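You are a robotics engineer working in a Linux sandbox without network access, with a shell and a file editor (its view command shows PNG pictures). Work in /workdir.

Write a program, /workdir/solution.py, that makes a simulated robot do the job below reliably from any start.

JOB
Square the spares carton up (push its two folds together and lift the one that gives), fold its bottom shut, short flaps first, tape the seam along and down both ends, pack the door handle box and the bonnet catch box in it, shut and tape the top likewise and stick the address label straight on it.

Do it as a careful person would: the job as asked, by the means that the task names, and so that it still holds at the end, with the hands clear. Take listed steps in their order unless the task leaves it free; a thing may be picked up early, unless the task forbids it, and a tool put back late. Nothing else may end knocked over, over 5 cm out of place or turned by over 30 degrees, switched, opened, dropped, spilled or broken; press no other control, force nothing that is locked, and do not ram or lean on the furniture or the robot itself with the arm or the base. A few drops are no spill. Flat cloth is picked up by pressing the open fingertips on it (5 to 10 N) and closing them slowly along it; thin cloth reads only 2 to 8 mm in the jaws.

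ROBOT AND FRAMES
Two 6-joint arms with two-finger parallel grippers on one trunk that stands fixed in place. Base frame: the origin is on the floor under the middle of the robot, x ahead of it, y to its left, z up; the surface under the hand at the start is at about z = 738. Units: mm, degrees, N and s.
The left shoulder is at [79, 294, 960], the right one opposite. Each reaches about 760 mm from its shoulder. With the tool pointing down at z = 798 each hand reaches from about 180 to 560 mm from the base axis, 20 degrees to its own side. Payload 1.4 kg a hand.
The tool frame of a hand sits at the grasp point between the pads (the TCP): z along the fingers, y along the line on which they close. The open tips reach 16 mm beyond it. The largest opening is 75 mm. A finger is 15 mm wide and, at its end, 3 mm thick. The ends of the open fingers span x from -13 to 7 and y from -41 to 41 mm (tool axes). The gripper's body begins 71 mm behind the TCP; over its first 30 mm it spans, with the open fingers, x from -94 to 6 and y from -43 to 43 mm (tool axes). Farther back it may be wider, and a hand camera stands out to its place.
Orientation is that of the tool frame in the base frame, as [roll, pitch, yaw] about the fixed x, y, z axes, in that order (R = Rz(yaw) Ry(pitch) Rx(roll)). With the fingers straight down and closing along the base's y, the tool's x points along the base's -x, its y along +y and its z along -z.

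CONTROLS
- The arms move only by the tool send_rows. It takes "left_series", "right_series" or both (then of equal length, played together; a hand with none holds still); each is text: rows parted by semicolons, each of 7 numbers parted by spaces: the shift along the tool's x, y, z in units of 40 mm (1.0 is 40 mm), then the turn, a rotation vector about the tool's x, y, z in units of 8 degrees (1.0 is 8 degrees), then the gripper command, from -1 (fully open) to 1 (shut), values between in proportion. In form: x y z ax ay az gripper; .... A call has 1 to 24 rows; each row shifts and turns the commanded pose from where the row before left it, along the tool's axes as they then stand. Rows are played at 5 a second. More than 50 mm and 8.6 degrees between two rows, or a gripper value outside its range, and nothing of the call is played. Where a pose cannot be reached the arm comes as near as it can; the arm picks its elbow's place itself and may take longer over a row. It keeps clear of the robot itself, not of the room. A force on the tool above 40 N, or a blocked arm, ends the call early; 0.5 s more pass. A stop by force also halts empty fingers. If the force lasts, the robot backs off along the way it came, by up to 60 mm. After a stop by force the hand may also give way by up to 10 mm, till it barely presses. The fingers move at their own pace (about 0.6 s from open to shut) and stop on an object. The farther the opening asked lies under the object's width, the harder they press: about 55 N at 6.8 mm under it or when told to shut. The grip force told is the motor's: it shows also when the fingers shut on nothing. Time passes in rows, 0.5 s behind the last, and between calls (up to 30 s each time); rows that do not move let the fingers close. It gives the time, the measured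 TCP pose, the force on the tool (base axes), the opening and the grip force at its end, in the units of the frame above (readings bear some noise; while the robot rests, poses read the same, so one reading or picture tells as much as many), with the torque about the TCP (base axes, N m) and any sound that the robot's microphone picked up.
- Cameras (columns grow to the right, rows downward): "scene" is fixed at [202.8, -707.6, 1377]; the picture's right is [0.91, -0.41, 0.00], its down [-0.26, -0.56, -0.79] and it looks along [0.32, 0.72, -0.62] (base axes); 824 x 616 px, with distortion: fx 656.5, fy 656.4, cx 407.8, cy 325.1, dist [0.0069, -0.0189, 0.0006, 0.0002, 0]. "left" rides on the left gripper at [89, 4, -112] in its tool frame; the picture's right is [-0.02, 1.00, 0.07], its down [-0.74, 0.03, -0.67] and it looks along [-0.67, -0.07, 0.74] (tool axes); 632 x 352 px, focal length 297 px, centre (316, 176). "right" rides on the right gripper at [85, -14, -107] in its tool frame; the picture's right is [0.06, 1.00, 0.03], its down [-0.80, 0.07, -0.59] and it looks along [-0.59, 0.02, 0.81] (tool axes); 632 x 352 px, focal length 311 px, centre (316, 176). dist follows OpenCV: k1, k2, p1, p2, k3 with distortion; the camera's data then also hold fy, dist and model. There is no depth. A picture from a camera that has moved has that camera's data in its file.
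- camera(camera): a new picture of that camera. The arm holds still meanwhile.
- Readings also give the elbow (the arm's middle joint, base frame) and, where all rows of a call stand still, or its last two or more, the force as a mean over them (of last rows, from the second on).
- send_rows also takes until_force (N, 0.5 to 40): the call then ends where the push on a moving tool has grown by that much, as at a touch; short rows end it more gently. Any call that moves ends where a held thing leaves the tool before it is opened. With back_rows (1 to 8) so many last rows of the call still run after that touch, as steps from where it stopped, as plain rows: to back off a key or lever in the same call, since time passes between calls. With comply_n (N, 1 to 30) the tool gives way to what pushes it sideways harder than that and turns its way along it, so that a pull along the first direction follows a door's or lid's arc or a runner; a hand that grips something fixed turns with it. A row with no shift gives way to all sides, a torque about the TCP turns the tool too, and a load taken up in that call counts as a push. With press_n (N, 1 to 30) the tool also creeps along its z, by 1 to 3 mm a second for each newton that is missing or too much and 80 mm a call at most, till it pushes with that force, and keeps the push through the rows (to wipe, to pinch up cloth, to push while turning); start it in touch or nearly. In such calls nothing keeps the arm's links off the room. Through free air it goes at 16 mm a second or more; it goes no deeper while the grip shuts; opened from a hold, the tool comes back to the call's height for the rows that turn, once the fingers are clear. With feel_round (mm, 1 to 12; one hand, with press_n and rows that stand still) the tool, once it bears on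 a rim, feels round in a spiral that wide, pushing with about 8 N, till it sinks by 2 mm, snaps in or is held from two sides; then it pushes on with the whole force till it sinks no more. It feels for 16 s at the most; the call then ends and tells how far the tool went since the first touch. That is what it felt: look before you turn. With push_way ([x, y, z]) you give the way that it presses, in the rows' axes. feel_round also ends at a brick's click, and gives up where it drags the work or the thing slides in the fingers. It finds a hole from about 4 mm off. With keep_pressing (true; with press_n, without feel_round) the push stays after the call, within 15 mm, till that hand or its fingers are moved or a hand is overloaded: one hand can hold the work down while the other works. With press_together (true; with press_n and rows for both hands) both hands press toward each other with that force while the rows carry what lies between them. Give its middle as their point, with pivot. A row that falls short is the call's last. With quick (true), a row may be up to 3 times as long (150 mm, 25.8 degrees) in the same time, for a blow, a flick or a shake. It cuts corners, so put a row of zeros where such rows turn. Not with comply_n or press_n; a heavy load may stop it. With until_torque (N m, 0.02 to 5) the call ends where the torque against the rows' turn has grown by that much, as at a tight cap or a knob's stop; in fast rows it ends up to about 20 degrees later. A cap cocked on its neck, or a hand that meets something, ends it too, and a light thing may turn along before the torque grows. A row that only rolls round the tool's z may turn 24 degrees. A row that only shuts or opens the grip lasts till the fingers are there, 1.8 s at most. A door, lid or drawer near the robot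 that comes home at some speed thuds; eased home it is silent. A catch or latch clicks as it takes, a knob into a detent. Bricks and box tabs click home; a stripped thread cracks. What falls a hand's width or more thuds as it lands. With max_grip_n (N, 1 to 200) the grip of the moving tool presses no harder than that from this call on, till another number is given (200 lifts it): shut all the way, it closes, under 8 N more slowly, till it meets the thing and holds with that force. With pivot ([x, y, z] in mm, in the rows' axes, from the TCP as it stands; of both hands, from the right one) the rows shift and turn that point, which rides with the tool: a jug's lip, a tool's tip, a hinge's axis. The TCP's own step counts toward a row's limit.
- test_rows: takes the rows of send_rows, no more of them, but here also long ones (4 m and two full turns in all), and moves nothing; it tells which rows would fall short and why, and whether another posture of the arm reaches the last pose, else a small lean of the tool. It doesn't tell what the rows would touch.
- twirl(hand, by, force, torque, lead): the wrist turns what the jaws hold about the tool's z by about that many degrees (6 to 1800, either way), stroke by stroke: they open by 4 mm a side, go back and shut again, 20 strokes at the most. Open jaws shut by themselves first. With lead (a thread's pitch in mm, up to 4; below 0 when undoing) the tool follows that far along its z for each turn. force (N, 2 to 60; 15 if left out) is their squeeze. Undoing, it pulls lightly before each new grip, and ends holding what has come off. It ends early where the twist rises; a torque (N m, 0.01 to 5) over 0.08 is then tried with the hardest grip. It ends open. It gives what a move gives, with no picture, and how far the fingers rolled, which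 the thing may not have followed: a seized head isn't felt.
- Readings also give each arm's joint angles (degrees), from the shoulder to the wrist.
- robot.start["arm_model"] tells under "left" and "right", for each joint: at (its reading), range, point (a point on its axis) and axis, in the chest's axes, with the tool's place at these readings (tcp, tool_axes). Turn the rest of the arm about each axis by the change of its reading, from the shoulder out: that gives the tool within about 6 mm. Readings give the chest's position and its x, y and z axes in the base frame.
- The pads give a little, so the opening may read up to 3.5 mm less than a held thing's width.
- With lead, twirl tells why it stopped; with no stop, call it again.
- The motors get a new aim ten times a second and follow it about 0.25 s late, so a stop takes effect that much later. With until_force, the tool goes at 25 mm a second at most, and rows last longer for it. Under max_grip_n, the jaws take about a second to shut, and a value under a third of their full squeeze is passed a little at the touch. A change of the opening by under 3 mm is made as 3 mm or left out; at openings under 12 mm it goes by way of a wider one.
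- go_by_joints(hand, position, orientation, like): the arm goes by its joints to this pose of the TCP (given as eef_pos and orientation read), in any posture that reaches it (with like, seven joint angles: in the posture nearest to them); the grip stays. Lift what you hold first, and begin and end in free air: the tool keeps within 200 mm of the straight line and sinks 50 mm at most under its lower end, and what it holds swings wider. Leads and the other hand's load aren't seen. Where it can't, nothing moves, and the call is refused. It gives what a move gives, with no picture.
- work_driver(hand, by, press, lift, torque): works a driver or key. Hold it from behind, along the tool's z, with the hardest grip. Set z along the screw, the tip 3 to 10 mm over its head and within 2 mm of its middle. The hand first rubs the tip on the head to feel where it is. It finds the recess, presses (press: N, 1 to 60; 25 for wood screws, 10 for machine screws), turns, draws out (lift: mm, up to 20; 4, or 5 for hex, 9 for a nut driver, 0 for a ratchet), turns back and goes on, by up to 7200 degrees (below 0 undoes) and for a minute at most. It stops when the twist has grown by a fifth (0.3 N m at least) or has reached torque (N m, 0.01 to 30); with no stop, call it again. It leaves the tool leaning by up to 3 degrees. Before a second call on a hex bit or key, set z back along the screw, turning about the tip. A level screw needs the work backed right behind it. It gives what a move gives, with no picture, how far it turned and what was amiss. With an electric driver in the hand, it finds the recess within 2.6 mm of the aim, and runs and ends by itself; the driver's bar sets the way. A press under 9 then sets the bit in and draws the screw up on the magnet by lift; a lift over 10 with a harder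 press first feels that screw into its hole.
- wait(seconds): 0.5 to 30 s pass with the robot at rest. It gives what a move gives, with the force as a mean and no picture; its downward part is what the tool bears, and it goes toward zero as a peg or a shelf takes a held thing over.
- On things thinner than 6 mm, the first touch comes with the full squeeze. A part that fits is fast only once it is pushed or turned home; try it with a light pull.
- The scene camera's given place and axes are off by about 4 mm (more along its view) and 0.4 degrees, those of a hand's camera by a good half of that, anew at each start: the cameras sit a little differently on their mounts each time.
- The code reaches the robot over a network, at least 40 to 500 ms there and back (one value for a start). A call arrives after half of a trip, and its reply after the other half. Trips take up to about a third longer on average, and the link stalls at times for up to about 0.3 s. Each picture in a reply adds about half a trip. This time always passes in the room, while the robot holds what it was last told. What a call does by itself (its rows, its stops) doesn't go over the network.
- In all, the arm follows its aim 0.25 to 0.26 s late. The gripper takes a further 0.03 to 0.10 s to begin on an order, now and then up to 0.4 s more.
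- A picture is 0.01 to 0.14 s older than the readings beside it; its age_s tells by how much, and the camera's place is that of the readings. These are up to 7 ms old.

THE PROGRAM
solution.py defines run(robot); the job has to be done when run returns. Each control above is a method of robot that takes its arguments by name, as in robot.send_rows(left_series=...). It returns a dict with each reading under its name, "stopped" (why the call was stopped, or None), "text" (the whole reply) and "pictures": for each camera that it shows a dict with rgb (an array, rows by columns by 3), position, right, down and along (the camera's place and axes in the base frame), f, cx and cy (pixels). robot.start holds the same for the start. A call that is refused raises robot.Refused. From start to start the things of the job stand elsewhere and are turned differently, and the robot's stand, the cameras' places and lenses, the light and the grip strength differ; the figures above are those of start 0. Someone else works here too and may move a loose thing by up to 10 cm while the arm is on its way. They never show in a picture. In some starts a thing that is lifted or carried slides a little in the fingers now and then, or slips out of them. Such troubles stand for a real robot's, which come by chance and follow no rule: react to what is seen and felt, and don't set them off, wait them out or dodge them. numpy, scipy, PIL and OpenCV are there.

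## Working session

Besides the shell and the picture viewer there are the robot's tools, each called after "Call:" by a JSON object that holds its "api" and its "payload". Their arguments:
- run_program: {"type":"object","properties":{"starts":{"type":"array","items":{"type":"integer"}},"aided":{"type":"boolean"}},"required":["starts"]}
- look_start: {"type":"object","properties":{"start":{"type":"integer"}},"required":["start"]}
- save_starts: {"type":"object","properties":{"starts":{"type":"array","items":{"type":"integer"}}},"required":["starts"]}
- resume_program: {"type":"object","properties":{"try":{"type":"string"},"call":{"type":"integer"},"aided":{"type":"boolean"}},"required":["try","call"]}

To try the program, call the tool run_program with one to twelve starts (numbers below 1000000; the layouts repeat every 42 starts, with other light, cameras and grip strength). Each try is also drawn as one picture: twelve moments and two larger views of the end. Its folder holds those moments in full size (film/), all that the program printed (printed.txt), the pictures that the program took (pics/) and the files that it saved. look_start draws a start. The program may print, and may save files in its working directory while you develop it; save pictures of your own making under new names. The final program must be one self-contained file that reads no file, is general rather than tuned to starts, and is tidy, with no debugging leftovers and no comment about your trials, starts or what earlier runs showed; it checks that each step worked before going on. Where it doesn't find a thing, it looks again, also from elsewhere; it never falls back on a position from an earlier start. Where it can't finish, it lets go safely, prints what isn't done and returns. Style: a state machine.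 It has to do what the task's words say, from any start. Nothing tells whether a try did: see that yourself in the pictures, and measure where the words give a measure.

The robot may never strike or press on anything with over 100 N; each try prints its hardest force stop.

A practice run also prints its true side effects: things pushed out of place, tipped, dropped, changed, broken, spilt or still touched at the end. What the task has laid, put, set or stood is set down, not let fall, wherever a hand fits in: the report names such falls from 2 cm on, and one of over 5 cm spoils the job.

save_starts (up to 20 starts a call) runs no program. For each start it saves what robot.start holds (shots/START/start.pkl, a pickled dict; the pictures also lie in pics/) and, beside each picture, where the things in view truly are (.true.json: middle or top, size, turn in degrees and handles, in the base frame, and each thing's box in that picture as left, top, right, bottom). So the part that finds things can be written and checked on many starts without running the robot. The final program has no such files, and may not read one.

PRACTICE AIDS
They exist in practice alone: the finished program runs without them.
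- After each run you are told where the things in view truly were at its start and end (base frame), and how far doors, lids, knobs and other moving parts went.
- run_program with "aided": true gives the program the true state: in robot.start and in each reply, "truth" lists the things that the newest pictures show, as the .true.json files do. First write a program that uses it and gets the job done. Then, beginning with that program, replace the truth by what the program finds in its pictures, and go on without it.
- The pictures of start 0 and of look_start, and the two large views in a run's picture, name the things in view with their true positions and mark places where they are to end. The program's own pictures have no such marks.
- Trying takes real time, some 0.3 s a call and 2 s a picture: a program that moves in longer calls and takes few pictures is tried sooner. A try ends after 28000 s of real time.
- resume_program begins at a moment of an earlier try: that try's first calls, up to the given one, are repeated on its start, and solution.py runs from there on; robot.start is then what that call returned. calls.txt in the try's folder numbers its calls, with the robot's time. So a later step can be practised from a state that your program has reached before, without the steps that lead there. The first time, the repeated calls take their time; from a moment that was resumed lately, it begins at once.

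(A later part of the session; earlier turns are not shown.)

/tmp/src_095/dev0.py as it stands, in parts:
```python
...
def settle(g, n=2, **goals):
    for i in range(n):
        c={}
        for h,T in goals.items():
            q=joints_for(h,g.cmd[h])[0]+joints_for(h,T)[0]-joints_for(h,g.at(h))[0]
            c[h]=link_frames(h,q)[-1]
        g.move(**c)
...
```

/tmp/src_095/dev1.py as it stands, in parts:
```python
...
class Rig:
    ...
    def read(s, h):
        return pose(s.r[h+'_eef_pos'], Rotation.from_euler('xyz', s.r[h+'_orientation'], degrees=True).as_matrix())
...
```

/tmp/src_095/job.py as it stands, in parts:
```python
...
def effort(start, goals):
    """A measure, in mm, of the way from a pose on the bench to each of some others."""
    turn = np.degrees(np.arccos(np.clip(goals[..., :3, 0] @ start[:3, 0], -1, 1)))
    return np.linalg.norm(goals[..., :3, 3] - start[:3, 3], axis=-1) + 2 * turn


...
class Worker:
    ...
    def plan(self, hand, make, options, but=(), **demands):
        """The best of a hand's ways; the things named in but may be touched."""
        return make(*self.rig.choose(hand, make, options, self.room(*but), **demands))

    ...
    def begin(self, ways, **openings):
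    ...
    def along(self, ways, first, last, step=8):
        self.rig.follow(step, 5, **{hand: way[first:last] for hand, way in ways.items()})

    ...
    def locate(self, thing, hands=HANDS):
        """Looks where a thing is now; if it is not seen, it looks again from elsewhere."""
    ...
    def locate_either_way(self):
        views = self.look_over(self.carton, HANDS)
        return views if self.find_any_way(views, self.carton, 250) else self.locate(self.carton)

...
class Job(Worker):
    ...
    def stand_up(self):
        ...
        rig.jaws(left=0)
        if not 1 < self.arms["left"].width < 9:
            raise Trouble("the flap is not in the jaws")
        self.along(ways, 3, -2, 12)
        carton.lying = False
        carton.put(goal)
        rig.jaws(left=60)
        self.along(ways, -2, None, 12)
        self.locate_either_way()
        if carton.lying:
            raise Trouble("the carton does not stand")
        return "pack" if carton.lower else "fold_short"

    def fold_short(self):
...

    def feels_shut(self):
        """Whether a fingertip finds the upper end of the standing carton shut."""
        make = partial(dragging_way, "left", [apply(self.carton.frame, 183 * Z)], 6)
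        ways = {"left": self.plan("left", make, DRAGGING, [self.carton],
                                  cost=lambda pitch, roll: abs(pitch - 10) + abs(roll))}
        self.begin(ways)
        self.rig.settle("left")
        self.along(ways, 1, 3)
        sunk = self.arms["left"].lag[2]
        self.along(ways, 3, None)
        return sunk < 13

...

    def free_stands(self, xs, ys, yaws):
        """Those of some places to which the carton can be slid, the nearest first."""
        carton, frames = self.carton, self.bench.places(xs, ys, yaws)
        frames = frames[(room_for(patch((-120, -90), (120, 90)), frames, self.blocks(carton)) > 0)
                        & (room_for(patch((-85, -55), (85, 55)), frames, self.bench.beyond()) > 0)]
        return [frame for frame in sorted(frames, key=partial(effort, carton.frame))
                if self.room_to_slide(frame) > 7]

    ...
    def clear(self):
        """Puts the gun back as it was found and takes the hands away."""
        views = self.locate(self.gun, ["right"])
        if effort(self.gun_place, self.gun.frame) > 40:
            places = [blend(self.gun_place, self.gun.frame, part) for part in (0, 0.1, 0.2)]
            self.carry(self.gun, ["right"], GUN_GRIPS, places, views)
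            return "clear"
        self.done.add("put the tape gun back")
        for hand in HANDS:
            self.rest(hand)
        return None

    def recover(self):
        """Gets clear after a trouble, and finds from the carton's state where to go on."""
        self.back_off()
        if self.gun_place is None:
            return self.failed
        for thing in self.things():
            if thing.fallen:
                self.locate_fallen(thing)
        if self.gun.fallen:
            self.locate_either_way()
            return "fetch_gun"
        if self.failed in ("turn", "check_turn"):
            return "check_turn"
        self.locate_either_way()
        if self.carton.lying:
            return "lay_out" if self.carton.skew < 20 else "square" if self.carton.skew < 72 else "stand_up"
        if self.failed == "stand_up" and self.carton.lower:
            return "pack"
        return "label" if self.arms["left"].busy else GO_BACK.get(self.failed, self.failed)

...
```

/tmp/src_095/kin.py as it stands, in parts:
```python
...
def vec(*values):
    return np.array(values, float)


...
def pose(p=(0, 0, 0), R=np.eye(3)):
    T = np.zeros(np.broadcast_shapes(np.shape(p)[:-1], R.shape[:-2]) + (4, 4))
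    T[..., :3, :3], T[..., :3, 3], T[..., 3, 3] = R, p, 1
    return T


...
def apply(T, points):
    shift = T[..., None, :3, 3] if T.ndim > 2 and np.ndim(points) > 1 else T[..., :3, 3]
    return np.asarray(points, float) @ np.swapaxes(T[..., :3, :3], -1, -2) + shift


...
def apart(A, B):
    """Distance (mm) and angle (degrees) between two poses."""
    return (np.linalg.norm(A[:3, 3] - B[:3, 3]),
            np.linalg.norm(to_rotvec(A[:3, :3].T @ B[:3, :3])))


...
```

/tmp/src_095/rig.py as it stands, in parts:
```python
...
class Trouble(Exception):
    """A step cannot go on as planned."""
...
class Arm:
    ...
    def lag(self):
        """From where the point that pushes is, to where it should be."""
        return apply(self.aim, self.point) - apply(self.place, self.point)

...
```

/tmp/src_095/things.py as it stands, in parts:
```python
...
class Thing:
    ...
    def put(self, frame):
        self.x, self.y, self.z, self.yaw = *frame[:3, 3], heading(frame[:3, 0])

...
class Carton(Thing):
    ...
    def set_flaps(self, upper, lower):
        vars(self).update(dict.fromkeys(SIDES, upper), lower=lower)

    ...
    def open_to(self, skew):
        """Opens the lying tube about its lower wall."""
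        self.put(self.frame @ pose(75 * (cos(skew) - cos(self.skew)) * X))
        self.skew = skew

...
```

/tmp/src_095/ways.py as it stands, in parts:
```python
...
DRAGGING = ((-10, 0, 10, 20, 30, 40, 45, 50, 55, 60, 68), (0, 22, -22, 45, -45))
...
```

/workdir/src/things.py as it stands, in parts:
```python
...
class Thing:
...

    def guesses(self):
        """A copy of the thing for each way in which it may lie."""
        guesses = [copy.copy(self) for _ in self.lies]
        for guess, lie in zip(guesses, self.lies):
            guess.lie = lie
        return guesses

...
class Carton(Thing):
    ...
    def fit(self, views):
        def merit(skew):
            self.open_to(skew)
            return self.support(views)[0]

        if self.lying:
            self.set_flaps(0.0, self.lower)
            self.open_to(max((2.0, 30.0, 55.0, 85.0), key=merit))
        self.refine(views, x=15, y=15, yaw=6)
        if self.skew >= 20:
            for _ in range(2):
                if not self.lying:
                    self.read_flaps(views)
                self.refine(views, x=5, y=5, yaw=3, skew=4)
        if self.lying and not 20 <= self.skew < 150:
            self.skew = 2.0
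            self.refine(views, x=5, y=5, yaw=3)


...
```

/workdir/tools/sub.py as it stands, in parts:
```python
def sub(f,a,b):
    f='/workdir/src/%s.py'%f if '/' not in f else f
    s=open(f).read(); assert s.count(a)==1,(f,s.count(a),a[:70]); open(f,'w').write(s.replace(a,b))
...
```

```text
truly, at the start (base frame, mm): door handle box middle [485.0, -17.0, 751.0], turned -180.0 degrees; spares carton inside top [410.0, -193.0, 810.0], turned -114.0 degrees; bonnet catch box middle [384.0, 107.0, 752.0], turned -93.0 degrees; address label middle [511.0, 122.0, 807.0], turned -108.0 degrees; spares carton back bottom flap middle [309.0, -311.0, 742.0], turned to 0.0 degrees (shut 90.0, open 0.0); spares carton front bottom flap middle [370.0, -174.0, 733.0], turned to 0.0 degrees (shut 90.0, open 0.0); spares carton right bottom flap middle [300.0, -340.0, 736.0], turned to -0.0 degrees (shut 90.0, open 0.0); spares carton left bottom flap middle [386.0, -149.0, 740.0], turned to 0.0 degrees (shut 90.0, open 0.0); spares carton back wall middle [390.0, -348.0, 742.0], turned to 178.0 degrees (shut 90.0, open 0.0); spares carton right wall middle [377.0, -375.0, 736.0], turned to 2.0 degrees (shut 90.0, open 0.0); spares carton left wall middle [464.0, -183.0, 740.0], turned to 2.0 degrees (shut 90.0, open 0.0); spares carton back top flap middle [471.0, -384.0, 742.0], turned to 0.0 degrees (shut 90.0, open 0.0); spares carton right top flap middle [455.0, -410.0, 736.0], turned to -0.0 degrees (shut 90.0, open 0.0); spares carton front top flap middle [532.0, -247.0, 733.0], turned to 0.0 degrees (shut 90.0, open 0.0); spares carton left top flap middle [541.0, -218.0, 740.0], turned to 0.0 degrees (shut 90.0, open 0.0); label feeder middle [536.0, 114.0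, 769.0], turned -108.0 degrees
truly, at the end (base frame, mm): spares carton middle [498.0, -159.0, 784.0], turned -75.0 degrees; address label middle [455.0, -173.0, 837.0], turned -165.0 degrees; spares carton back top flap middle [388.0, -194.0, 835.0], turned to 90.2 degrees (shut 90.0, open 0.0); spares carton right top flap middle [440.0, -249.0, 831.0], turned to 89.9 degrees (shut 90.0, open 0.0); spares carton back wall middle [351.0, -204.0, 784.0], turned to 92.5 degrees (shut 90.0, open 0.0); spares carton left top flap middle [408.0, -115.0, 831.0], turned to 89.9 degrees (shut 90.0, open 0.0); spares carton front top flap middle [461.0, -169.0, 835.0], turned to 89.9 degrees (shut 90.0, open 0.0); spares carton right wall middle [451.0, -285.0, 784.0], turned to 87.5 degrees (shut 90.0, open 0.0); spares carton left wall middle [397.0, -78.0, 784.0], turned to 87.5 degrees (shut 90.0, open 0.0)
truly, parts that move: spares carton back bottom flap turns from 90 (shut) to 0 (open) degrees: 0 at the start, -14.4 to 90.3 on the way, 90 at the end; spares carton front bottom flap turns from 90 (shut) to 0 (open) degrees: 0 at the start, -16.5 to 90.3 on the way, 90 at the end; spares carton right bottom flap turns from 90 (shut) to 0 (open) degrees: -0 at the start, -0.6 to 143.9 on the way, 89.7 at the end; spares carton left bottom flap turns from 90 (shut) to 0 (open) degrees: 0 at the start, -15.6 to 149.6 on the way, 89.7 at the end; spares carton back wall turns from 90 (shut) to 0 (open) degrees: 178 at the start, 45 to 178 on the way, 92.5 at the end; spares carton right wall turns from 90 (shut) to 0 (open) degrees: 2 at the start, 2 to 135 on the way, 87.5 at the end; spares carton left wall turns from 90 (shut) to 0 (open) degrees: 2 at the start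, 2 to 135 on the way, 87.5 at the end; spares carton back top flap turns from 90 (shut) to 0 (open) degrees: 0 at the start, -10.3 to 90.3 on the way, 90.2 at the end

start 358: the program ran to its end; ended at 2176 s after 1090 calls; force stops 0; side effects: none; picture: runs/095_start358/film.png
truly, at the start (base frame, mm): spares carton middle [455.0, -87.0, 749.0], turned -133.0 degrees; door handle box middle [623.0, 43.0, 767.0], turned -91.0 degrees; spares carton inside top [422.0, -57.0, 826.0], turned -133.0 degrees; bonnet catch box middle [582.0, 195.0, 768.0], turned 133.0 degrees; address label middle [711.0, -58.0, 823.0], turned -138.0 degrees; spares carton back wall middle [353.0, -197.0, 759.0], turned to 178.0 degrees (shut 90.0, open 0.0); spares carton back bottom flap middle [288.0, -136.0, 759.0], turned to 0.0 degrees (shut 90.0, open 0.0); spares carton back top flap middle [418.0, -257.0, 759.0], turned to 0.0 degrees (shut 90.0, open 0.0); spares carton left bottom flap middle [413.0, -7.0, 756.0], turned to 0.0 degrees (shut 90.0, open 0.0); spares carton front bottom flap middle [390.0, -26.0, 749.0], turned to 0.0 degrees (shut 90.0, open 0.0); spares carton left wall middle [475.0, -65.0, 756.0], turned to 2.0 degrees (shut 90.0, open 0.0); spares carton front top flap middle [520.0, -147.0, 749.0], turned to 0.0 degrees (shut 90.0, open 0.0); spares carton left top flap middle [538.0, -123.0, 756.0], turned to 0.0 degrees (shut 90.0, open 0.0); blue tape gun middle [208.0, -503.0, 777.0], turned 48.0 degrees; leaflet middle [595.0, -483.0, 880.0], turned -135.0 degrees; label feeder middle [728.0, -78.0, 785.0], turned -138.0 degrees
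truly, at the end (base frame, mm): spares carton middle [473.0, -55.0, 800.0], turned -45.0 degrees; address label middle [442.0, -96.0, 853.0], turned -134.0 degrees; blue tape gun middle [206.0, -503.0, 777.0], turned 49.0 degrees; spares carton back top flap middle [397.0, -141.0, 851.0], turned to 90.2 degrees (shut 90.0, open 0.0); spares carton back wall middle [370.0, -168.0, 800.0], turned to 92.5 degrees (shut 90.0, open 0.0); spares carton right top flap middle [469.0, -161.0, 847.0], turned to 90.0 degrees (shut 90.0, open 0.0); spares carton left top flap middle [374.0, -62.0, 847.0], turned to 90.0 degrees (shut 90.0, open 0.0); spares carton left wall middle [346.0, -36.0, 800.0], turned to 87.5 degrees (shut 90.0, open 0.0); spares carton front top flap middle [447.0, -82.0, 851.0], turned to 90.3 degrees (shut 90.0, open 0.0); spares carton right wall middle [497.0, -187.0, 800.0], turned to 87.5 degrees (shut 90.0, open 0.0)
truly, parts that move: spares carton back wall turns from 90 (shut) to 0 (open) degrees: 178 at the start, 45 to 178 on the way, 92.5 at the end; spares carton back bottom flap turns from 90 (shut) to 0 (open) degrees: 0 at the start, -16.7 to 90.3 on the way, 90 at the end; spares carton back top flap turns from 90 (shut) to 0 (open) degrees: 0 at the start, -6.1 to 90.3 on the way, 90.2 at the end; spares carton left bottom flap turns from 90 (shut) to 0 (open) degrees: 0 at the start, -15.9 to 147.8 on the way, 89.7 at the end; spares carton front bottom flap turns from 90 (shut) to 0 (open) degrees: 0 at the start, -13.9 to 90.3 on the way, 90 at the end; spares carton left wall turns from 90 (shut) to 0 (open) degrees: 2 at the start, 2 to 135 on the way, 87.5 at the end; spares carton front top flap turns from 90 (shut) to 0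 (open) degrees: 0 at the start, -20.1 to 90.3 on the way, 90.3 at the end; spares carton left top flap turns from 90 (shut) to 0 (open) degrees: 0 at the start, -15.5 to 134.6 on the way, 90 at the end

start 359: the program ran to its end; ended at 1932 s after 977 calls; force stops 0; side effects: none; picture: runs/095_start359/film.png
truly, at the start (base frame, mm): spares carton middle [484.0, -283.0, 740.0], turned -92.0 degrees; door handle box middle [355.0, 29.0, 755.0], turned -70.0 degrees; spares carton inside top [439.0, -281.0, 817.0], turned -92.0 degrees; bonnet catch box middle [345.0, 176.0, 756.0], turned 180.0 degrees; address label middle [557.0, 5.0, 813.0], turned -80.0 degrees; spares carton left bottom flap middle [400.0, -250.0, 746.0], turned to 0.0 degrees (shut 90.0, open 0.0); spares carton front bottom flap middle [395.0, -280.0, 740.0], turned to 0.0 degrees (shut 90.0, open 0.0); spares carton back bottom flap middle [389.0, -429.0, 749.0], turned to 0.0 degrees (shut 90.0, open 0.0); spares carton left wall middle [485.0, -253.0, 746.0], turned to 2.0 degrees (shut 90.0, open 0.0); spares carton right bottom flap middle [392.0, -460.0, 742.0], turned to -0.0 degrees (shut 90.0, open 0.0); spares carton back wall middle [478.0, -433.0, 749.0], turned to 178.0 degrees (shut 90.0, open 0.0); label feeder middle [583.0, 10.0, 776.0], turned -80.0 degrees; spares carton right wall middle [476.0, -463.0, 742.0], turned to 2.0 degrees (shut 90.0, open 0.0); spares carton left top flap middle [570.0, -257.0, 746.0], turned to 0.0 degrees (shut 90.0, open 0.0); spares carton front top flap middle [572.0, -287.0, 740.0], turned to 0.0 degrees (shut 90.0, open 0.0); spares carton back top flap middle [566.0, -437.0, 749.0], turned to 0.0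 degrees (shut 90.0, open 0.0)
truly, at the end (base frame, mm): spares carton middle [496.0, -132.0, 790.0], turned -42.0 degrees; address label middle [473.0, -163.0, 844.0], turned -131.0 degrees; spares carton back top flap middle [424.0, -222.0, 841.0], turned to 90.2 degrees (shut 90.0, open 0.0); spares carton back wall middle [398.0, -250.0, 791.0], turned to 92.5 degrees (shut 90.0, open 0.0); spares carton left top flap middle [397.0, -144.0, 837.0], turned to 89.9 degrees (shut 90.0, open 0.0); spares carton right top flap middle [497.0, -239.0, 837.0], turned to 89.9 degrees (shut 90.0, open 0.0); spares carton left wall middle [368.0, -120.0, 791.0], turned to 87.5 degrees (shut 90.0, open 0.0); spares carton front top flap middle [471.0, -161.0, 841.0], turned to 89.8 degrees (shut 90.0, open 0.0); spares carton right wall middle [526.0, -263.0, 791.0], turned to 87.5 degrees (shut 90.0, open 0.0)
truly, parts that move: spares carton left bottom flap turns from 90 (shut) to 0 (open) degrees: 0 at the start, -16.4 to 148.3 on the way, 89.7 at the end; spares carton front bottom flap turns from 90 (shut) to 0 (open) degrees: 0 at the start, -12.6 to 90.3 on the way, 90 at the end; spares carton back bottom flap turns from 90 (shut) to 0 (open) degrees: 0 at the start, -18.9 to 90.3 on the way, 90 at the end; spares carton left wall turns from 90 (shut) to 0 (open) degrees: 2 at the start, 2 to 135 on the way, 87.5 at the end; spares carton right bottom flap turns from 90 (shut) to 0 (open) degrees: -0 at the start, -0.6 to 143.3 on the way, 89.7 at the end; spares carton back wall turns from 90 (shut) to 0 (open) degrees: 178 at the start, 45 to 178 on the way, 92.5 at the end; spares carton right wall turns from 90 (shut) to 0 (open) degrees: 2 at the start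, 2 to 135 on the way, 87.5 at the end; spares carton left top flap turns from 90 (shut) to 0 (open) degrees: 0 at the start, -16.8 to 148.6 on the way, 89.9 at the end

start 365: the program ran to its end; ended at 1972 s after 954 calls; force stops 0; side effects: none; picture: runs/095_start365/film.png
truly, at the start (base frame, mm): spares carton middle [326.0, -188.0, 742.0], turned -64.0 degrees; door handle box middle [408.0, 31.0, 756.0], turned -130.0 degrees; spares carton inside top [286.0, -207.0, 818.0], turned -64.0 degrees; bonnet catch box middle [286.0, 97.0, 757.0], turned 154.0 degrees; address label middle [510.0, 161.0, 815.0], turned -93.0 degrees; spares carton left wall middle [313.0, -161.0, 748.0], turned to 2.0 degrees (shut 90.0, open 0.0); spares carton left bottom flap middle [237.0, -198.0, 748.0], turned to 0.0 degrees (shut 90.0, open 0.0); spares carton front bottom flap middle [247.0, -227.0, 742.0], turned to 0.0 degrees (shut 90.0, open 0.0); spares carton back wall middle [393.0, -322.0, 751.0], turned to 178.0 degrees (shut 90.0, open 0.0); spares carton left top flap middle [389.0, -123.0, 748.0], turned to 0.0 degrees (shut 90.0, open 0.0); spares carton front top flap middle [406.0, -148.0, 742.0], turned to 0.0 degrees (shut 90.0, open 0.0); spares carton back bottom flap middle [313.0, -361.0, 751.0], turned to 0.0 degrees (shut 90.0, open 0.0); spares carton right wall middle [406.0, -349.0, 744.0], turned to 2.0 degrees (shut 90.0, open 0.0); spares carton back top flap middle [472.0, -282.0, 751.0], turned to 0.0 degrees (shut 90.0, open 0.0); spares carton right bottom flap middle [330.0, -387.0, 744.0], turned to -0.0 degrees (shut 90.0, open 0.0); spares carton right top flap middle [482.0, -311.0, 744.0], turned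 to -0.0 degrees (shut 90.0, open 0.0)
truly, at the end (base frame, mm): spares carton middle [476.0, -36.0, 792.0], turned -44.0 degrees; address label middle [448.0, -67.0, 845.0], turned -133.0 degrees; spares carton back top flap middle [400.0, -123.0, 843.0], turned to 90.2 degrees (shut 90.0, open 0.0); spares carton back wall middle [373.0, -151.0, 792.0], turned to 92.5 degrees (shut 90.0, open 0.0); spares carton right top flap middle [473.0, -142.0, 839.0], turned to 89.9 degrees (shut 90.0, open 0.0); spares carton left top flap middle [376.0, -45.0, 839.0], turned to 89.9 degrees (shut 90.0, open 0.0); spares carton left wall middle [348.0, -19.0, 792.0], turned to 87.5 degrees (shut 90.0, open 0.0); spares carton front top flap middle [449.0, -64.0, 843.0], turned to 89.9 degrees (shut 90.0, open 0.0); spares carton back bottom flap middle [400.0, -123.0, 742.0], turned to 90.0 degrees (shut 90.0, open 0.0); spares carton right wall middle [501.0, -168.0, 792.0], turned to 87.5 degrees (shut 90.0, open 0.0)
truly, parts that move: spares carton left wall turns from 90 (shut) to 0 (open) degrees: 2 at the start, 2 to 135 on the way, 87.5 at the end; spares carton left bottom flap turns from 90 (shut) to 0 (open) degrees: 0 at the start, -15.6 to 149.3 on the way, 89.7 at the end; spares carton front bottom flap turns from 90 (shut) to 0 (open) degrees: 0 at the start, -16.2 to 90.3 on the way, 90 at the end; spares carton back wall turns from 90 (shut) to 0 (open) degrees: 178 at the start, 45 to 178 on the way, 92.5 at the end; spares carton left top flap turns from 90 (shut) to 0 (open) degrees: 0 at the start, -16.1 to 149.3 on the way, 89.9 at the end; spares carton front top flap turns from 90 (shut) to 0 (open) degrees: 0 at the start, -18.8 to 90.3 on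 the way, 89.9 at the end; spares carton back bottom flap turns from 90 (shut) to 0 (open) degrees: 0 at the start, -18.8 to 90.3 on the way, 90 at the end; spares carton right wall turns from 90 (shut) to 0 (open) degrees: 2 at the start, 2 to 135 on the way, 87.5 at the end

start 369: the program ran to its end; ended at 2311 s after 1126 calls; force stops 0; side effects: none; picture: runs/095_start369/film.png
truly, at the start (base frame, mm): door handle box middle [466.0, -35.0, 756.0], turned 105.0 degrees; spares carton inside top [394.0, -327.0, 817.0], turned -112.0 degrees; bonnet catch box middle [356.0, -81.0, 757.0], turned -127.0 degrees; address label middle [592.0, -21.0, 814.0], turned -120.0 degrees; spares carton left bottom flap middle [368.0, -284.0, 747.0], turned to 0.0 degrees (shut 90.0, open 0.0); spares carton front bottom flap middle [353.0, -311.0, 741.0], turned to 0.0 degrees (shut 90.0, open 0.0); spares carton left wall middle [447.0, -316.0, 747.0], turned to 2.0 degrees (shut 90.0, open 0.0); spares carton back bottom flap middle [298.0, -450.0, 750.0], turned to 0.0 degrees (shut 90.0, open 0.0); spares carton back wall middle [380.0, -483.0, 750.0], turned to 178.0 degrees (shut 90.0, open 0.0); spares carton left top flap middle [526.0, -347.0, 747.0], turned to 0.0 degrees (shut 90.0, open 0.0); spares carton front top flap middle [518.0, -377.0, 741.0], turned to 0.0 degrees (shut 90.0, open 0.0); spares carton right bottom flap middle [290.0, -479.0, 743.0], turned to -0.0 degrees (shut 90.0, open 0.0); spares carton right wall middle [369.0, -511.0, 743.0], turned to 2.0 degrees (shut 90.0, open 0.0); spares carton back top flap middle [463.0, -516.0, 750.0], turned to 0.0 degrees (shut 90.0, open 0.0); spares carton right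 top flap middle [448.0, -542.0, 743.0], turned to -0.0 degrees (shut 90.0, open 0.0); leaflet middle [728.0, -367.0, 872.0], turned -104.0 degrees
truly, at the end (base frame, mm): spares carton middle [458.0, -161.0, 791.0], turned -39.0 degrees; address label middle [433.0, -194.0, 844.0], turned -127.0 degrees; spares carton back top flap middle [390.0, -255.0, 842.0], turned to 90.2 degrees (shut 90.0, open 0.0); spares carton left top flap middle [359.0, -179.0, 838.0], turned to 90.2 degrees (shut 90.0, open 0.0); spares carton back wall middle [366.0, -285.0, 791.0], turned to 92.5 degrees (shut 90.0, open 0.0); spares carton front top flap middle [434.0, -191.0, 842.0], turned to 90.2 degrees (shut 90.0, open 0.0); spares carton left wall middle [329.0, -156.0, 791.0], turned to 87.5 degrees (shut 90.0, open 0.0); spares carton right top flap middle [465.0, -267.0, 838.0], turned to 89.9 degrees (shut 90.0, open 0.0); spares carton back bottom flap middle [390.0, -255.0, 741.0], turned to 90.0 degrees (shut 90.0, open 0.0); spares carton right wall middle [495.0, -290.0, 791.0], turned to 87.5 degrees (shut 90.0, open 0.0)
truly, parts that move: spares carton left bottom flap turns from 90 (shut) to 0 (open) degrees: 0 at the start, -15.4 to 149.4 on the way, 89.7 at the end; spares carton front bottom flap turns from 90 (shut) to 0 (open) degrees: 0 at the start, -15 to 90.4 on the way, 90 at the end; spares carton left wall turns from 90 (shut) to 0 (open) degrees: 2 at the start, 2 to 135 on the way, 87.5 at the end; spares carton back bottom flap turns from 90 (shut) to 0 (open) degrees: 0 at the start, -18.8 to 90.4 on the way, 90 at the end; spares carton back wall turns from 90 (shut) to 0 (open) degrees: 178 at the start, 45 to 178 on the way, 92.5 at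 the end; spares carton left top flap turns from 90 (shut) to 0 (open) degrees: 0 at the start, -15.5 to 149.8 on the way, 90.2 at the end; spares carton front top flap turns from 90 (shut) to 0 (open) degrees: 0 at the start, -19.9 to 90.3 on the way, 90.2 at the end; spares carton right bottom flap turns from 90 (shut) to 0 (open) degrees: -0 at the start, -0 to 150.8 on the way, 89.7 at the end

start 372: the program ran to its end; ended at 2234 s after 982 calls; force stops 0; side effects: none; picture: runs/095_start372/film.png
truly, at the start (base frame, mm): door handle box middle [485.0, 3.0, 752.0], turned 151.0 degrees; spares carton inside top [426.0, -181.0, 814.0], turned -83.0 degrees; bonnet catch box middle [525.0, 115.0, 753.0], turned 4.0 degrees; address label middle [671.0, -60.0, 810.0], turned -69.0 degrees; spares carton left bottom flap middle [382.0, -156.0, 743.0], turned to 0.0 degrees (shut 90.0, open 0.0); spares carton front bottom flap middle [382.0, -186.0, 737.0], turned to 0.0 degrees (shut 90.0, open 0.0); spares carton left wall middle [466.0, -145.0, 743.0], turned to 2.0 degrees (shut 90.0, open 0.0); spares carton back bottom flap middle [400.0, -335.0, 746.0], turned to 0.0 degrees (shut 90.0, open 0.0); spares carton right bottom flap middle [408.0, -364.0, 740.0], turned to -0.0 degrees (shut 90.0, open 0.0); spares carton back wall middle [489.0, -324.0, 746.0], turned to 178.0 degrees (shut 90.0, open 0.0); spares carton left top flap middle [551.0, -135.0, 743.0], turned to 0.0 degrees (shut 90.0, open 0.0); spares carton front top flap middle [558.0, -164.0, 737.0], turned to 0.0 degrees (shut 90.0, open 0.0); spares carton right wall middle [492.0, -354.0, 740.0], turned to 2.0 degrees (shut 90.0, open 0.0); spares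 carton back top flap middle [577.0, -313.0, 746.0], turned to 0.0 degrees (shut 90.0, open 0.0); spares carton right top flap middle [577.0, -344.0, 740.0], turned to -0.0 degrees (shut 90.0, open 0.0)
truly, at the end (base frame, mm): spares carton middle [435.0, -159.0, 788.0], turned -40.0 degrees; address label middle [412.0, -191.0, 841.0], turned -127.0 degrees; spares carton back top flap middle [366.0, -251.0, 838.0], turned to 90.2 degrees (shut 90.0, open 0.0); spares carton left top flap middle [336.0, -175.0, 834.0], turned to 90.0 degrees (shut 90.0, open 0.0); spares carton back wall middle [341.0, -281.0, 788.0], turned to 92.4 degrees (shut 90.0, open 0.0); spares carton front top flap middle [411.0, -188.0, 838.0], turned to 90.3 degrees (shut 90.0, open 0.0); spares carton right top flap middle [440.0, -265.0, 834.0], turned to 90.0 degrees (shut 90.0, open 0.0); spares carton left wall middle [306.0, -151.0, 788.0], turned to 87.6 degrees (shut 90.0, open 0.0); spares carton right wall middle [470.0, -288.0, 788.0], turned to 87.6 degrees (shut 90.0, open 0.0)
truly, parts that move: spares carton left bottom flap turns from 90 (shut) to 0 (open) degrees: 0 at the start, -15.6 to 148.2 on the way, 89.7 at the end; spares carton front bottom flap turns from 90 (shut) to 0 (open) degrees: 0 at the start, -13.7 to 90.3 on the way, 90 at the end; spares carton left wall turns from 90 (shut) to 0 (open) degrees: 2 at the start, 2 to 135 on the way, 87.6 at the end; spares carton back bottom flap turns from 90 (shut) to 0 (open) degrees: 0 at the start, -18.4 to 90.3 on the way, 90 at the end; spares carton right bottom flap turns from 90 (shut) to 0 (open) degrees: -0 at the start, -0.1 to 144.4 on the way, 89.7 at the end; spares carton back wall turns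 from 90 (shut) to 0 (open) degrees: 178 at the start, 45 to 178 on the way, 92.4 at the end; spares carton left top flap turns from 90 (shut) to 0 (open) degrees: 0 at the start, -15 to 139.1 on the way, 90 at the end; spares carton front top flap turns from 90 (shut) to 0 (open) degrees: 0 at the start, -18.3 to 90.3 on the way, 90.3 at the end

start 377: the program ran to its end; ended at 2042 s after 1082 calls; force stops 0; side effects: none; picture: runs/095_start377/film.png
truly, at the start (base frame, mm): spares carton middle [376.0, -118.0, 733.0], turned -97.0 degrees; door handle box middle [449.0, 54.0, 749.0], turned -47.0 degrees; spares carton inside top [332.0, -112.0, 810.0], turned -97.0 degrees; bonnet catch box middle [501.0, 201.0, 750.0], turned 159.0 degrees; address label middle [656.0, 40.0, 806.0], turned -142.0 degrees; spares carton front bottom flap middle [288.0, -106.0, 733.0], turned to 0.0 degrees (shut 90.0, open 0.0); spares carton left bottom flap middle [295.0, -77.0, 739.0], turned to 0.0 degrees (shut 90.0, open 0.0); spares carton back bottom flap middle [268.0, -255.0, 742.0], turned to 0.0 degrees (shut 90.0, open 0.0); spares carton left wall middle [380.0, -88.0, 739.0], turned to 2.0 degrees (shut 90.0, open 0.0); spares carton back wall middle [356.0, -267.0, 742.0], turned to 178.0 degrees (shut 90.0, open 0.0); spares carton left top flap middle [464.0, -99.0, 739.0], turned to 0.0 degrees (shut 90.0, open 0.0); spares carton front top flap middle [464.0, -129.0, 733.0], turned to 0.0 degrees (shut 90.0, open 0.0); spares carton back top flap middle [445.0, -278.0, 742.0], turned to 0.0 degrees (shut 90.0, open 0.0); blue tape gun middle [147.0, -481.0, 760.0], turned -39.0 degrees
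truly, at the end (base frame, mm): spares carton middle [476.0, -39.0, 784.0], turned -44.0 degrees; address label middle [444.0, -66.0, 836.0], turned -133.0 degrees; spares carton back top flap middle [400.0, -126.0, 834.0], turned to 90.2 degrees (shut 90.0, open 0.0); blue tape gun middle [169.0, -489.0, 760.0], turned -28.0 degrees; spares carton back wall middle [374.0, -153.0, 784.0], turned to 92.6 degrees (shut 90.0, open 0.0); spares carton right top flap middle [473.0, -145.0, 830.0], turned to 90.0 degrees (shut 90.0, open 0.0); spares carton left top flap middle [376.0, -47.0, 830.0], turned to 90.2 degrees (shut 90.0, open 0.0); spares carton left wall middle [348.0, -22.0, 784.0], turned to 87.4 degrees (shut 90.0, open 0.0); spares carton front top flap middle [449.0, -66.0, 834.0], turned to 90.3 degrees (shut 90.0, open 0.0); spares carton right wall middle [501.0, -170.0, 784.0], turned to 87.4 degrees (shut 90.0, open 0.0)
truly, parts that move: spares carton front bottom flap turns from 90 (shut) to 0 (open) degrees: 0 at the start, -14.6 to 90.3 on the way, 90 at the end; spares carton left bottom flap turns from 90 (shut) to 0 (open) degrees: 0 at the start, -16 to 149 on the way, 89.7 at the end; spares carton back bottom flap turns from 90 (shut) to 0 (open) degrees: 0 at the start, -18.5 to 90.3 on the way, 90 at the end; spares carton left wall turns from 90 (shut) to 0 (open) degrees: 2 at the start, 2 to 135 on the way, 87.4 at the end; spares carton back wall turns from 90 (shut) to 0 (open) degrees: 178 at the start, 45 to 178 on the way, 92.6 at the end; spares carton left top flap turns from 90 (shut) to 0 (open) degrees: 0 at the start, -15.7 to 149.6 on the way, 90.2 at the end; spares carton front top flap turns from 90 (shut) to 0 (open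) degrees: 0 at the start, -19.5 to 90.3 on the way, 90.3 at the end; spares carton back top flap turns from 90 (shut) to 0 (open) degrees: 0 at the start, -9.4 to 90.3 on the way, 90.2 at the end

start 381: the program ran to its end; ended at 1957 s after 995 calls; force stops 0; side effects: none; picture: runs/095_start381/film.png
truly, at the start (base frame, mm): spares carton middle [381.0, -39.0, 739.0], turned -112.0 degrees; door handle box middle [287.0, 253.0, 756.0], turned 96.0 degrees; spares carton inside top [340.0, -22.0, 816.0], turned -112.0 degrees; bonnet catch box middle [206.0, 245.0, 757.0], turned 88.0 degrees; address label middle [490.0, 152.0, 812.0], turned -86.0 degrees; spares carton front bottom flap middle [299.0, -6.0, 739.0], turned to 0.0 degrees (shut 90.0, open 0.0); spares carton left bottom flap middle [313.0, 21.0, 745.0], turned to 0.0 degrees (shut 90.0, open 0.0); spares carton back bottom flap middle [243.0, -145.0, 748.0], turned to 0.0 degrees (shut 90.0, open 0.0); spares carton left wall middle [392.0, -11.0, 745.0], turned to 2.0 degrees (shut 90.0, open 0.0); spares carton right bottom flap middle [236.0, -175.0, 742.0], turned to -0.0 degrees (shut 90.0, open 0.0); label feeder middle [516.0, 154.0, 775.0], turned -86.0 degrees; spares carton back wall middle [326.0, -178.0, 748.0], turned to 178.0 degrees (shut 90.0, open 0.0); spares carton right wall middle [314.0, -206.0, 742.0], turned to 2.0 degrees (shut 90.0, open 0.0); spares carton left top flap middle [471.0, -42.0, 745.0], turned to 0.0 degrees (shut 90.0, open 0.0); spares carton front top flap middle [464.0, -72.0, 739.0], turned to 0.0 degrees (shut 90.0, open 0.0); spares carton back top flap middle [408.0, -211.0, 748.0], turned to 0.0 degrees (shut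 90.0, open 0.0)
truly, at the end (base frame, mm): spares carton middle [468.0, -57.0, 790.0], turned -47.0 degrees; address label middle [438.0, -86.0, 842.0], turned -136.0 degrees; spares carton back top flap middle [389.0, -141.0, 840.0], turned to 90.2 degrees (shut 90.0, open 0.0); spares carton back wall middle [361.0, -167.0, 790.0], turned to 92.5 degrees (shut 90.0, open 0.0); blue tape gun middle [358.0, -473.0, 766.0], turned 41.0 degrees; spares carton right top flap middle [461.0, -163.0, 836.0], turned to 90.0 degrees (shut 90.0, open 0.0); spares carton left top flap middle [369.0, -61.0, 836.0], turned to 90.0 degrees (shut 90.0, open 0.0); spares carton left wall middle [341.0, -35.0, 790.0], turned to 87.5 degrees (shut 90.0, open 0.0); spares carton front top flap middle [441.0, -83.0, 840.0], turned to 90.3 degrees (shut 90.0, open 0.0); spares carton right wall middle [488.0, -190.0, 790.0], turned to 87.5 degrees (shut 90.0, open 0.0); spares carton back bottom flap middle [389.0, -141.0, 739.0], turned to 90.0 degrees (shut 90.0, open 0.0)
truly, parts that move: spares carton front bottom flap turns from 90 (shut) to 0 (open) degrees: 0 at the start, -13.5 to 90.3 on the way, 90 at the end; spares carton left bottom flap turns from 90 (shut) to 0 (open) degrees: 0 at the start, -15.4 to 148.2 on the way, 89.7 at the end; spares carton back bottom flap turns from 90 (shut) to 0 (open) degrees: 0 at the start, -18.5 to 90.3 on the way, 90 at the end; spares carton left wall turns from 90 (shut) to 0 (open) degrees: 2 at the start, 2 to 135 on the way, 87.5 at the end; spares carton right bottom flap turns from 90 (shut) to 0 (open) degrees: -0 at the start, -0.2 to 144.6 on the way, 89.7 at the end; spares carton back wall turns from 90 (shut) to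 0 (open) degrees: 178 at the start, 45 to 178 on the way, 92.5 at the end; spares carton right wall turns from 90 (shut) to 0 (open) degrees: 2 at the start, 2 to 135 on the way, 87.5 at the end; spares carton left top flap turns from 90 (shut) to 0 (open) degrees: 0 at the start, -15.4 to 134.4 on the way, 90 at the end

start 390: the program ran to its end; ended at 1842 s after 965 calls; force stops 1, the hardest at 44 N; side effects: none; picture: runs/095_start390/film.png
truly, at the start (base frame, mm): spares carton middle [335.0, -171.0, 744.0], turned -123.0 degrees; door handle box middle [697.0, 36.0, 762.0], turned -107.0 degrees; spares carton inside top [298.0, -147.0, 821.0], turned -123.0 degrees; bonnet catch box middle [459.0, 1.0, 763.0], turned 107.0 degrees; address label middle [679.0, -119.0, 818.0], turned -146.0 degrees; spares carton left top flap middle [423.0, -193.0, 751.0], turned to 0.0 degrees (shut 90.0, open 0.0); spares carton front top flap middle [410.0, -220.0, 744.0], turned to 0.0 degrees (shut 90.0, open 0.0); spares carton left wall middle [352.0, -146.0, 751.0], turned to 2.0 degrees (shut 90.0, open 0.0); spares carton back top flap middle [327.0, -345.0, 753.0], turned to 0.0 degrees (shut 90.0, open 0.0); spares carton back wall middle [253.0, -296.0, 753.0], turned to 178.0 degrees (shut 90.0, open 0.0); spares carton left bottom flap middle [281.0, -99.0, 751.0], turned to 0.0 degrees (shut 90.0, open 0.0); spares carton front bottom flap middle [261.0, -122.0, 744.0], turned to 0.0 degrees (shut 90.0, open 0.0); spares carton back bottom flap middle [179.0, -247.0, 753.0], turned to 0.0 degrees (shut 90.0, open 0.0); blue tape gun middle [188.0, -523.0, 771.0], turned -12.0 degrees; label feeder middle [693.0,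 -141.0, 780.0], turned -146.0 degrees; leaflet middle [692.0, -471.0, 875.0], turned -142.0 degrees
truly, at the end (base frame, mm): spares carton middle [627.0, -48.0, 907.0], turned -121.0 degrees; door handle box middle [389.0, 19.0, 762.0], turned -120.0 degrees; bonnet catch box middle [507.0, 48.0, 763.0], turned 98.0 degrees; address label middle [679.0, -119.0, 818.0], turned -146.0 degrees; blue tape gun middle [181.0, -521.0, 771.0], turned -10.0 degrees; spares carton right top flap middle [477.0, -86.0, 874.0], turned to -0.1 degrees (shut 90.0, open 0.0)
truly, parts that move: spares carton left top flap turns from 90 (shut) to 0 (open) degrees: 0 at the start, -0.1 to 19 on the way, 19 at the end; spares carton front top flap turns from 90 (shut) to 0 (open) degrees: 0 at the start, -48.1 to 4.7 on the way, -16.6 at the end; spares carton left wall turns from 90 (shut) to 0 (open) degrees: 2 at the start, 2 to 135 on the way, 88.2 at the end; spares carton back top flap turns from 90 (shut) to 0 (open) degrees: 0 at the start, -0.5 to 2.8 on the way, 1.1 at the end; spares carton back wall turns from 90 (shut) to 0 (open) degrees: 178 at the start, 45 to 178 on the way, 91.8 at the end; spares carton left bottom flap turns from 90 (shut) to 0 (open) degrees: 0 at the start, -15.2 to 149.3 on the way, 89.8 at the end; spares carton front bottom flap turns from 90 (shut) to 0 (open) degrees: 0 at the start, -14.6 to 90.3 on the way, 90.1 at the end; spares carton back bottom flap turns from 90 (shut) to 0 (open) degrees: 0 at the start, -16.9 to 90.3 on the way, 90.1 at the end
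```

```bash
cd /workdir; for d in runs/095_*; do echo -n "== ${d##*start} "; grep -E "^[a-z_]+: |Not done|CRASH" $d/out.txt | cut -c1-70 | sort | uniq -c | tr -s ' ' | tr '\n' ';' | cut -c1-420; echo; done; grep -n " turn t" -B2 -A16 runs/095_start390/out.txt | cut -c1-125 | head -24
```

```text
== 337  1 fetch_gun: stopped in row 10 (right hand): the held thing left the too; 1 tape: stopped in row 23 (right hand): the held thing left the tool; th;

== 350  1 clear: stopped in row 6 (right hand): the held thing left the tool; th; 1 stand_up: the carton does not stand;

== 355  1 pack: stopped in row 3 (left hand): the held thing left the tool; the ;

== 357 
== 358  1 lay_out: the door handle box is no longer where it was; 1 tape: stopped in row 4 (right hand): the held thing left the tool; the;

== 359 
== 365 
== 369  1 lay_out: the bonnet catch box is no longer where it was;

== 372 
== 377  1 Not done: put the tape gun back; 9 clear: no hand can carry the tape gun to a free place;

== 381  1 check_pack: the door handle box is not seen in the carton;

== 390  1 Not done: pack the door handle box; pack the bonnet catch box; fold th; 1 arrange: the left hand has no room for that; 1 pack: stopped in row 20 (right hand): the force on the tool passed its; 1 pack: the door handle box was not found; 1 stand_up: the left hand cannot reach that pose; 2 stand_up: the left hand is at the end of its reach;

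49-  see carton #88 (413 -101 -43) err [-1  1  0] -0.9 skew 88/88 rblf 111/90 111/90 114/90 87/90 0.97
50-  tape #90 [16. 18. 17. 26. 27.] top min 52 nan 0 [37. 34. 28. 25. 21.]
51:12 turn t909 cpu85
52-  see carton #93 (387 -106 -55) err [-1  1  0] -0.6 skew 88/88 rblf 114/90 111/90 114/90 87/90 0.97
53-13 check_turn t979 cpu94
54-  see carton #96 (431 -87 -54) err [-34 -25 -23] 3.5 skew 88/88 rblf 18/90 3/90 3/90 0/90 0.93
55-  see carton #96 (483 -130 -68) err [ 17 -68 -72] -11.2 skew 2/88 rblf 0/90 0/90 0/90 0/90 0.91
56-  felt [10. -7. 17.]
57-14 pack t1012 cpu99
58-  see door h #97 (690 41 -107) err [ 1 -1  0] -0.7  0.37
59-15 arrange t1020 cpu100
60-  see carton #100 (446 -232 -49) err [-32 -27 -24] 3.8 skew 86/88 rblf 21/nan 0/90 -12/90 6/90 0.93
61-  see door h #101 (689 37 -107) err [ 0 -4  0] -0.3  0.36
62-  see door h #102 (636 44 -105) err [ 1 -1  0] -0.9  0.37
63-  see door h #103 (597 82 -104) err [ 2 -2  0] -0.9  0.36
64-  see door h #104 (595 86 -106) err [-1  2  0] -3.2  0.31
65-16 pack t1149 cpu112
66-  see door h #105 (403 31 -122) err [6 4 1] -0.7  0.32
67-  see door h #106 (399 32 -123) err [2 5 1] -1.2  0.37
```

View /workdir/runs/095_start390/film.png

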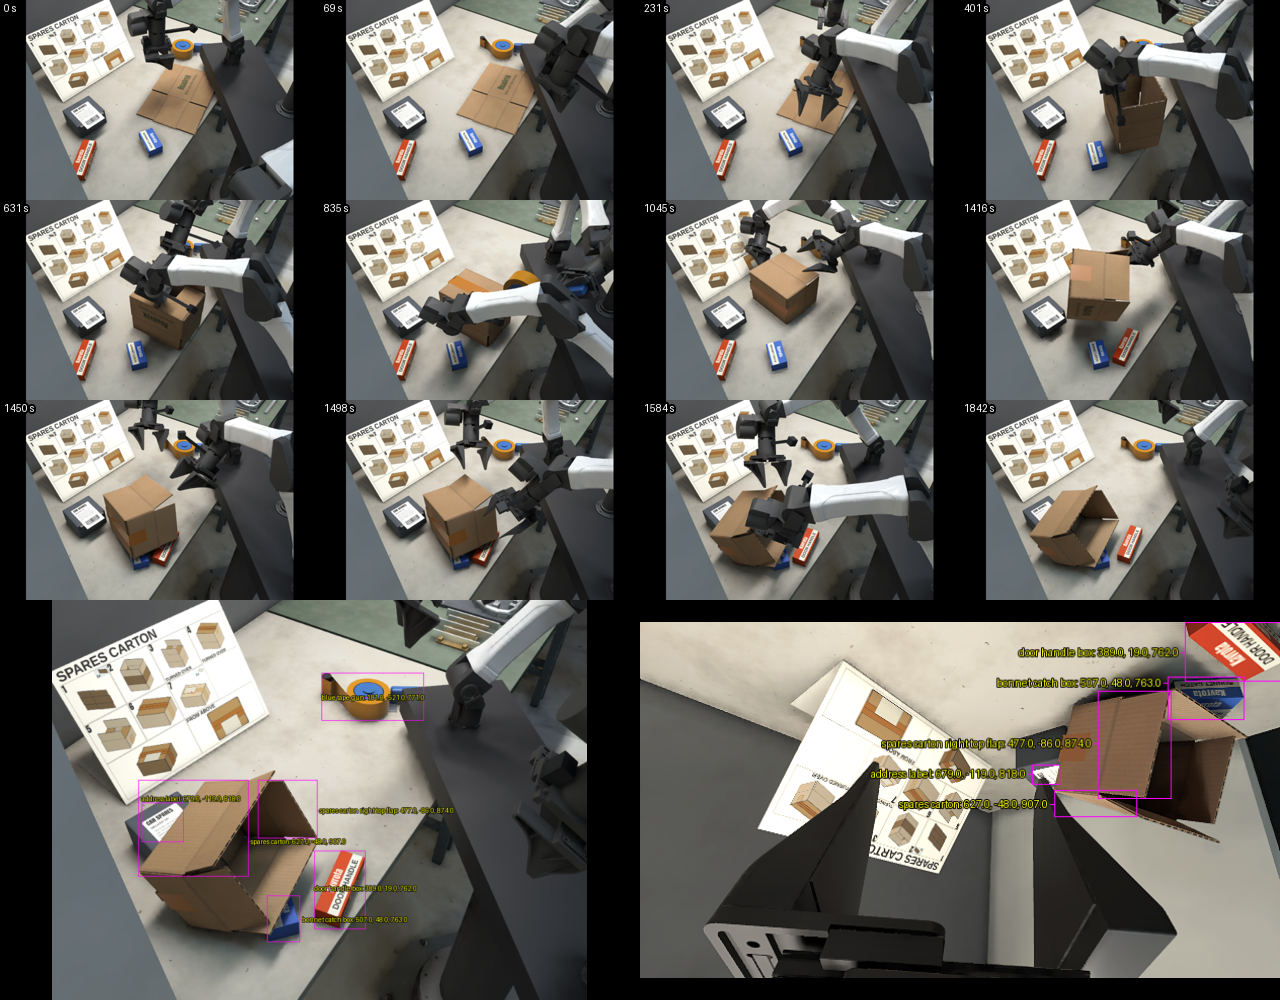

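```bash
cd /workdir && cat runs/08[057]*/out.txt runs/09*/out.txt | grep felt | sed 's/.* \(-\?[0-9]*\)\.\]/\1/' | sort -n | tr '\n' ' '; grep -n "felt" -B3 -A3 src/hooks*.py | cut -c1-160; sed -n 39,43p src/job.py; grep -n "does not stand" -B5 -A4 runs/095_start350/out.txt | cut -c1-120; grep -n "is not seen in" -B4 -A7 runs/095_start381/out.txt | cut -c1-110
```

```text
-3 -3 -3 -3 -3 -3 -3 17 28 28 29 29 29 29 30 30 30 30 31 31 32 32 32 32 33 34 49 49 49 50 src/hooks2.py-68-    al=self.along
src/hooks2.py-69-    def al2(w,a,b,*k):
src/hooks2.py-70-        al(w,a,b,*k)
src/hooks2.py:71:        if b==3: print('  felt',self.arms['left'].lag.round())
src/hooks2.py-72-    self.along=al2
src/hooks2.py-73-    try: return _fs(self)
src/hooks2.py-74-    finally: del self.along
def effort(start, goals):
    """A measure, in mm, of the way from a pose on the bench to each of some others."""
    turn = np.degrees(np.arccos(np.clip(goals[..., :3, 0] @ start[:3, 0], -1, 1)))
    return np.linalg.norm(goals[..., :3, 3] - start[:3, 3], axis=-1) + 2 * turn

55-  see carton #96 (428 -75 -54) err [-37 -30 -23] 0.4 skew 88/88 rblf 15/90 3/90 3/90 3/90 0.94
56-  see carton #96 (464 -45 -55) err [-2  0  1] -0.5 skew 92/88 rblf 0/90 0/90 0/90 0/90 0.98
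57-15 stand_up t992 cpu96
58-  see carton #99 (366 -73 -84) err [0 2 2] -1.6 skew 92/92 rblf 0/1 0/-4 0/-1 0/1 0.98
59-  see carton #99 (412 -69 -83) err [46  6 26] -0.3 skew 91/92 rblf 0/1 0/-4 0/-1 0/1 0.98
60:stand_up: the carton does not stand
61-16 recover t1034 cpu102
62-  see carton #102 (407 -68 -83) err [41  7 26] -1.1 skew 91/92 rblf 0/1 0/-4 0/-1 0/1 0.93
63-  see carton #102 (368 -74 -83) err [2 1 2] -1.1 skew 94/92 rblf 3/1 0/-4 0/-1 -3/1 0.96
64-17 pack t1054 cpu107
63-16 check_pack t1056 cpu137
64-  see carton #104 (368 -76 -83) err [-1 -3  2] -0.9 skew 93/92 rblf 0/0 -3/-4 0/0 90/1 0.34
65-  see door h #104 (455 -81 -86) err [42 -6 -8] -1.2  0.49
66-  see door h #104 (452 -66 -84) err [39  9 -8] 1.0  0.48
67:check_pack: the door handle box is not seen in the carton
68-17 recover t1077 cpu146
69-  see door h #105 (413 -77 -86) err [ 0 -2 -8] -1.1  0.48
70-  see door h #105 (444 -74 -86) err [32  2 -8] -0.8  0.49 lie 90
71-  see door h #107 (412 -78 -86) err [ 0 -3 -8] -0.9  0.46
72-  see door h #107 (442 -74 97) err [29  1 -8] 1.5  0.43 lie 90
73-  see door h #109 (411 -77 -86) err [-1 -1 -8] -1.1  0.46
74-  see door h #109 (412 -77 -85) err [ 0 -2 -8] -0.5  0.38 lie 90
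```

```bash
cd /workdir && python3 - <<'EOF'
exec(open('/workdir/tools/sub.py').read())
sub('things','''    def guesses(self):
        guesses = [copy.copy(self), copy.copy(self)]
        guesses[1].lying = not self.lying
        return guesses[:1 if self.skew < 20 else 2]
''','''    def guesses(self):
        """Only the open tube is so narrow and tall that it may have toppled."""
        guesses = [copy.copy(self), copy.copy(self)]
        guesses[1].lying = not self.lying
        return guesses[:1 if self.skew < 20 or self.lower else 2]
''')
sub('things','''            self.open_to(max((2.0, 30.0, 55.0, 85.0), key=merit))
''','''            self.open_to(90.0 if self.lower else max((2.0, 30.0, 55.0, 85.0), key=merit))
''')
s=open('/workdir/src/job.py').read()
a=s.index('    def feels_shut(self):'); b=s.index('    def free_stands(')
s=s[:a]+'''    def feel_top(self, height):
        """Presses a fingertip down from a height over the carton, and tells at which it stops."""
        make = partial(dragging_way, "left", [apply(self.carton.frame, vec(0, 22, height))], 6)
        ways = {"left": self.plan("left", make, DRAGGING, [self.carton],
                                  cost=lambda pitch, roll: abs(pitch - 10) + abs(roll))}
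        self.begin(ways)
        self.rig.settle("left")
        self.along(ways, 1, 3)
        sunk = self.arms["left"].lag[2]
        self.along(ways, 3, None)
        return height - sunk

    def check_turn(self):
        """Feels which way up the carton has come down, for its outline is much the same each way."""
        carton = self.carton
        carton.lying = False
        carton.set_flaps(upper=0.0, lower=90)
        self.locate(carton)
        if self.feel_top(183) > 175:
            carton.set_flaps(upper=90.0, lower=0)
            self.locate(carton)
            return "turn"
        if self.feel_top(160) > 147:
            carton.lying = True
            carton.put(carton.frame @ pose(45 * Y))
            self.locate(carton)
            return "stand_up"
        return "pack"

'''+s[b:]
open('/workdir/src/job.py','w').write(s)
sub('job','''        self.locate_either_way()
        if carton.lying:
            raise Trouble("the carton does not stand")
        return "pack" if carton.lower else "fold_short"
''','''        if carton.lower:
            return "check_turn"
        self.locate_either_way()
        if carton.lying:
            raise Trouble("the carton does not stand")
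        return "fold_short"
''')
sub('job','''        if self.failed in ("turn", "check_turn"):
''','''        if self.failed in ("turn", "check_turn") or self.failed == "stand_up" and self.carton.lower:
''')
sub('job','''        if self.failed == "stand_up" and self.carton.lower:
            return "pack"
''','')
sub('job','''        if effort(self.gun_place, self.gun.frame) > 40:
''','''        far, turned = apart(self.gun_place, self.gun.frame)
        if far > 30 or turned > 15:
''')
EOF
sed -n 64,77p src/hooks2.py; grep -n "def apart" -A4 src/kin.py
```

```text
def _lf(l,r,views): F=inv(_J.carton.top)@l.frame; print('  label #%d at'%_R.pics,F[:2,3].round(),'yaw %.1f like %.2f'%(heading(F[:3,0]),l.likeness(views)))
_wrap(Label,'fit',_lf)
_fs=Job.feels_shut
def _fs2(self):
    al=self.along
    def al2(w,a,b,*k):
        al(w,a,b,*k)
        if b==3: print('  felt',self.arms['left'].lag.round())
    self.along=al2
    try: return _fs(self)
    finally: del self.along
Job.feels_shut=_fs2
103:def apart(A, B):
104-    """Distance (mm) and angle (degrees) between two poses."""
105-    return (np.linalg.norm(A[:3, 3] - B[:3, 3]),
106-            np.linalg.norm(to_rotvec(A[:3, :3].T @ B[:3, :3])))
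107-
```

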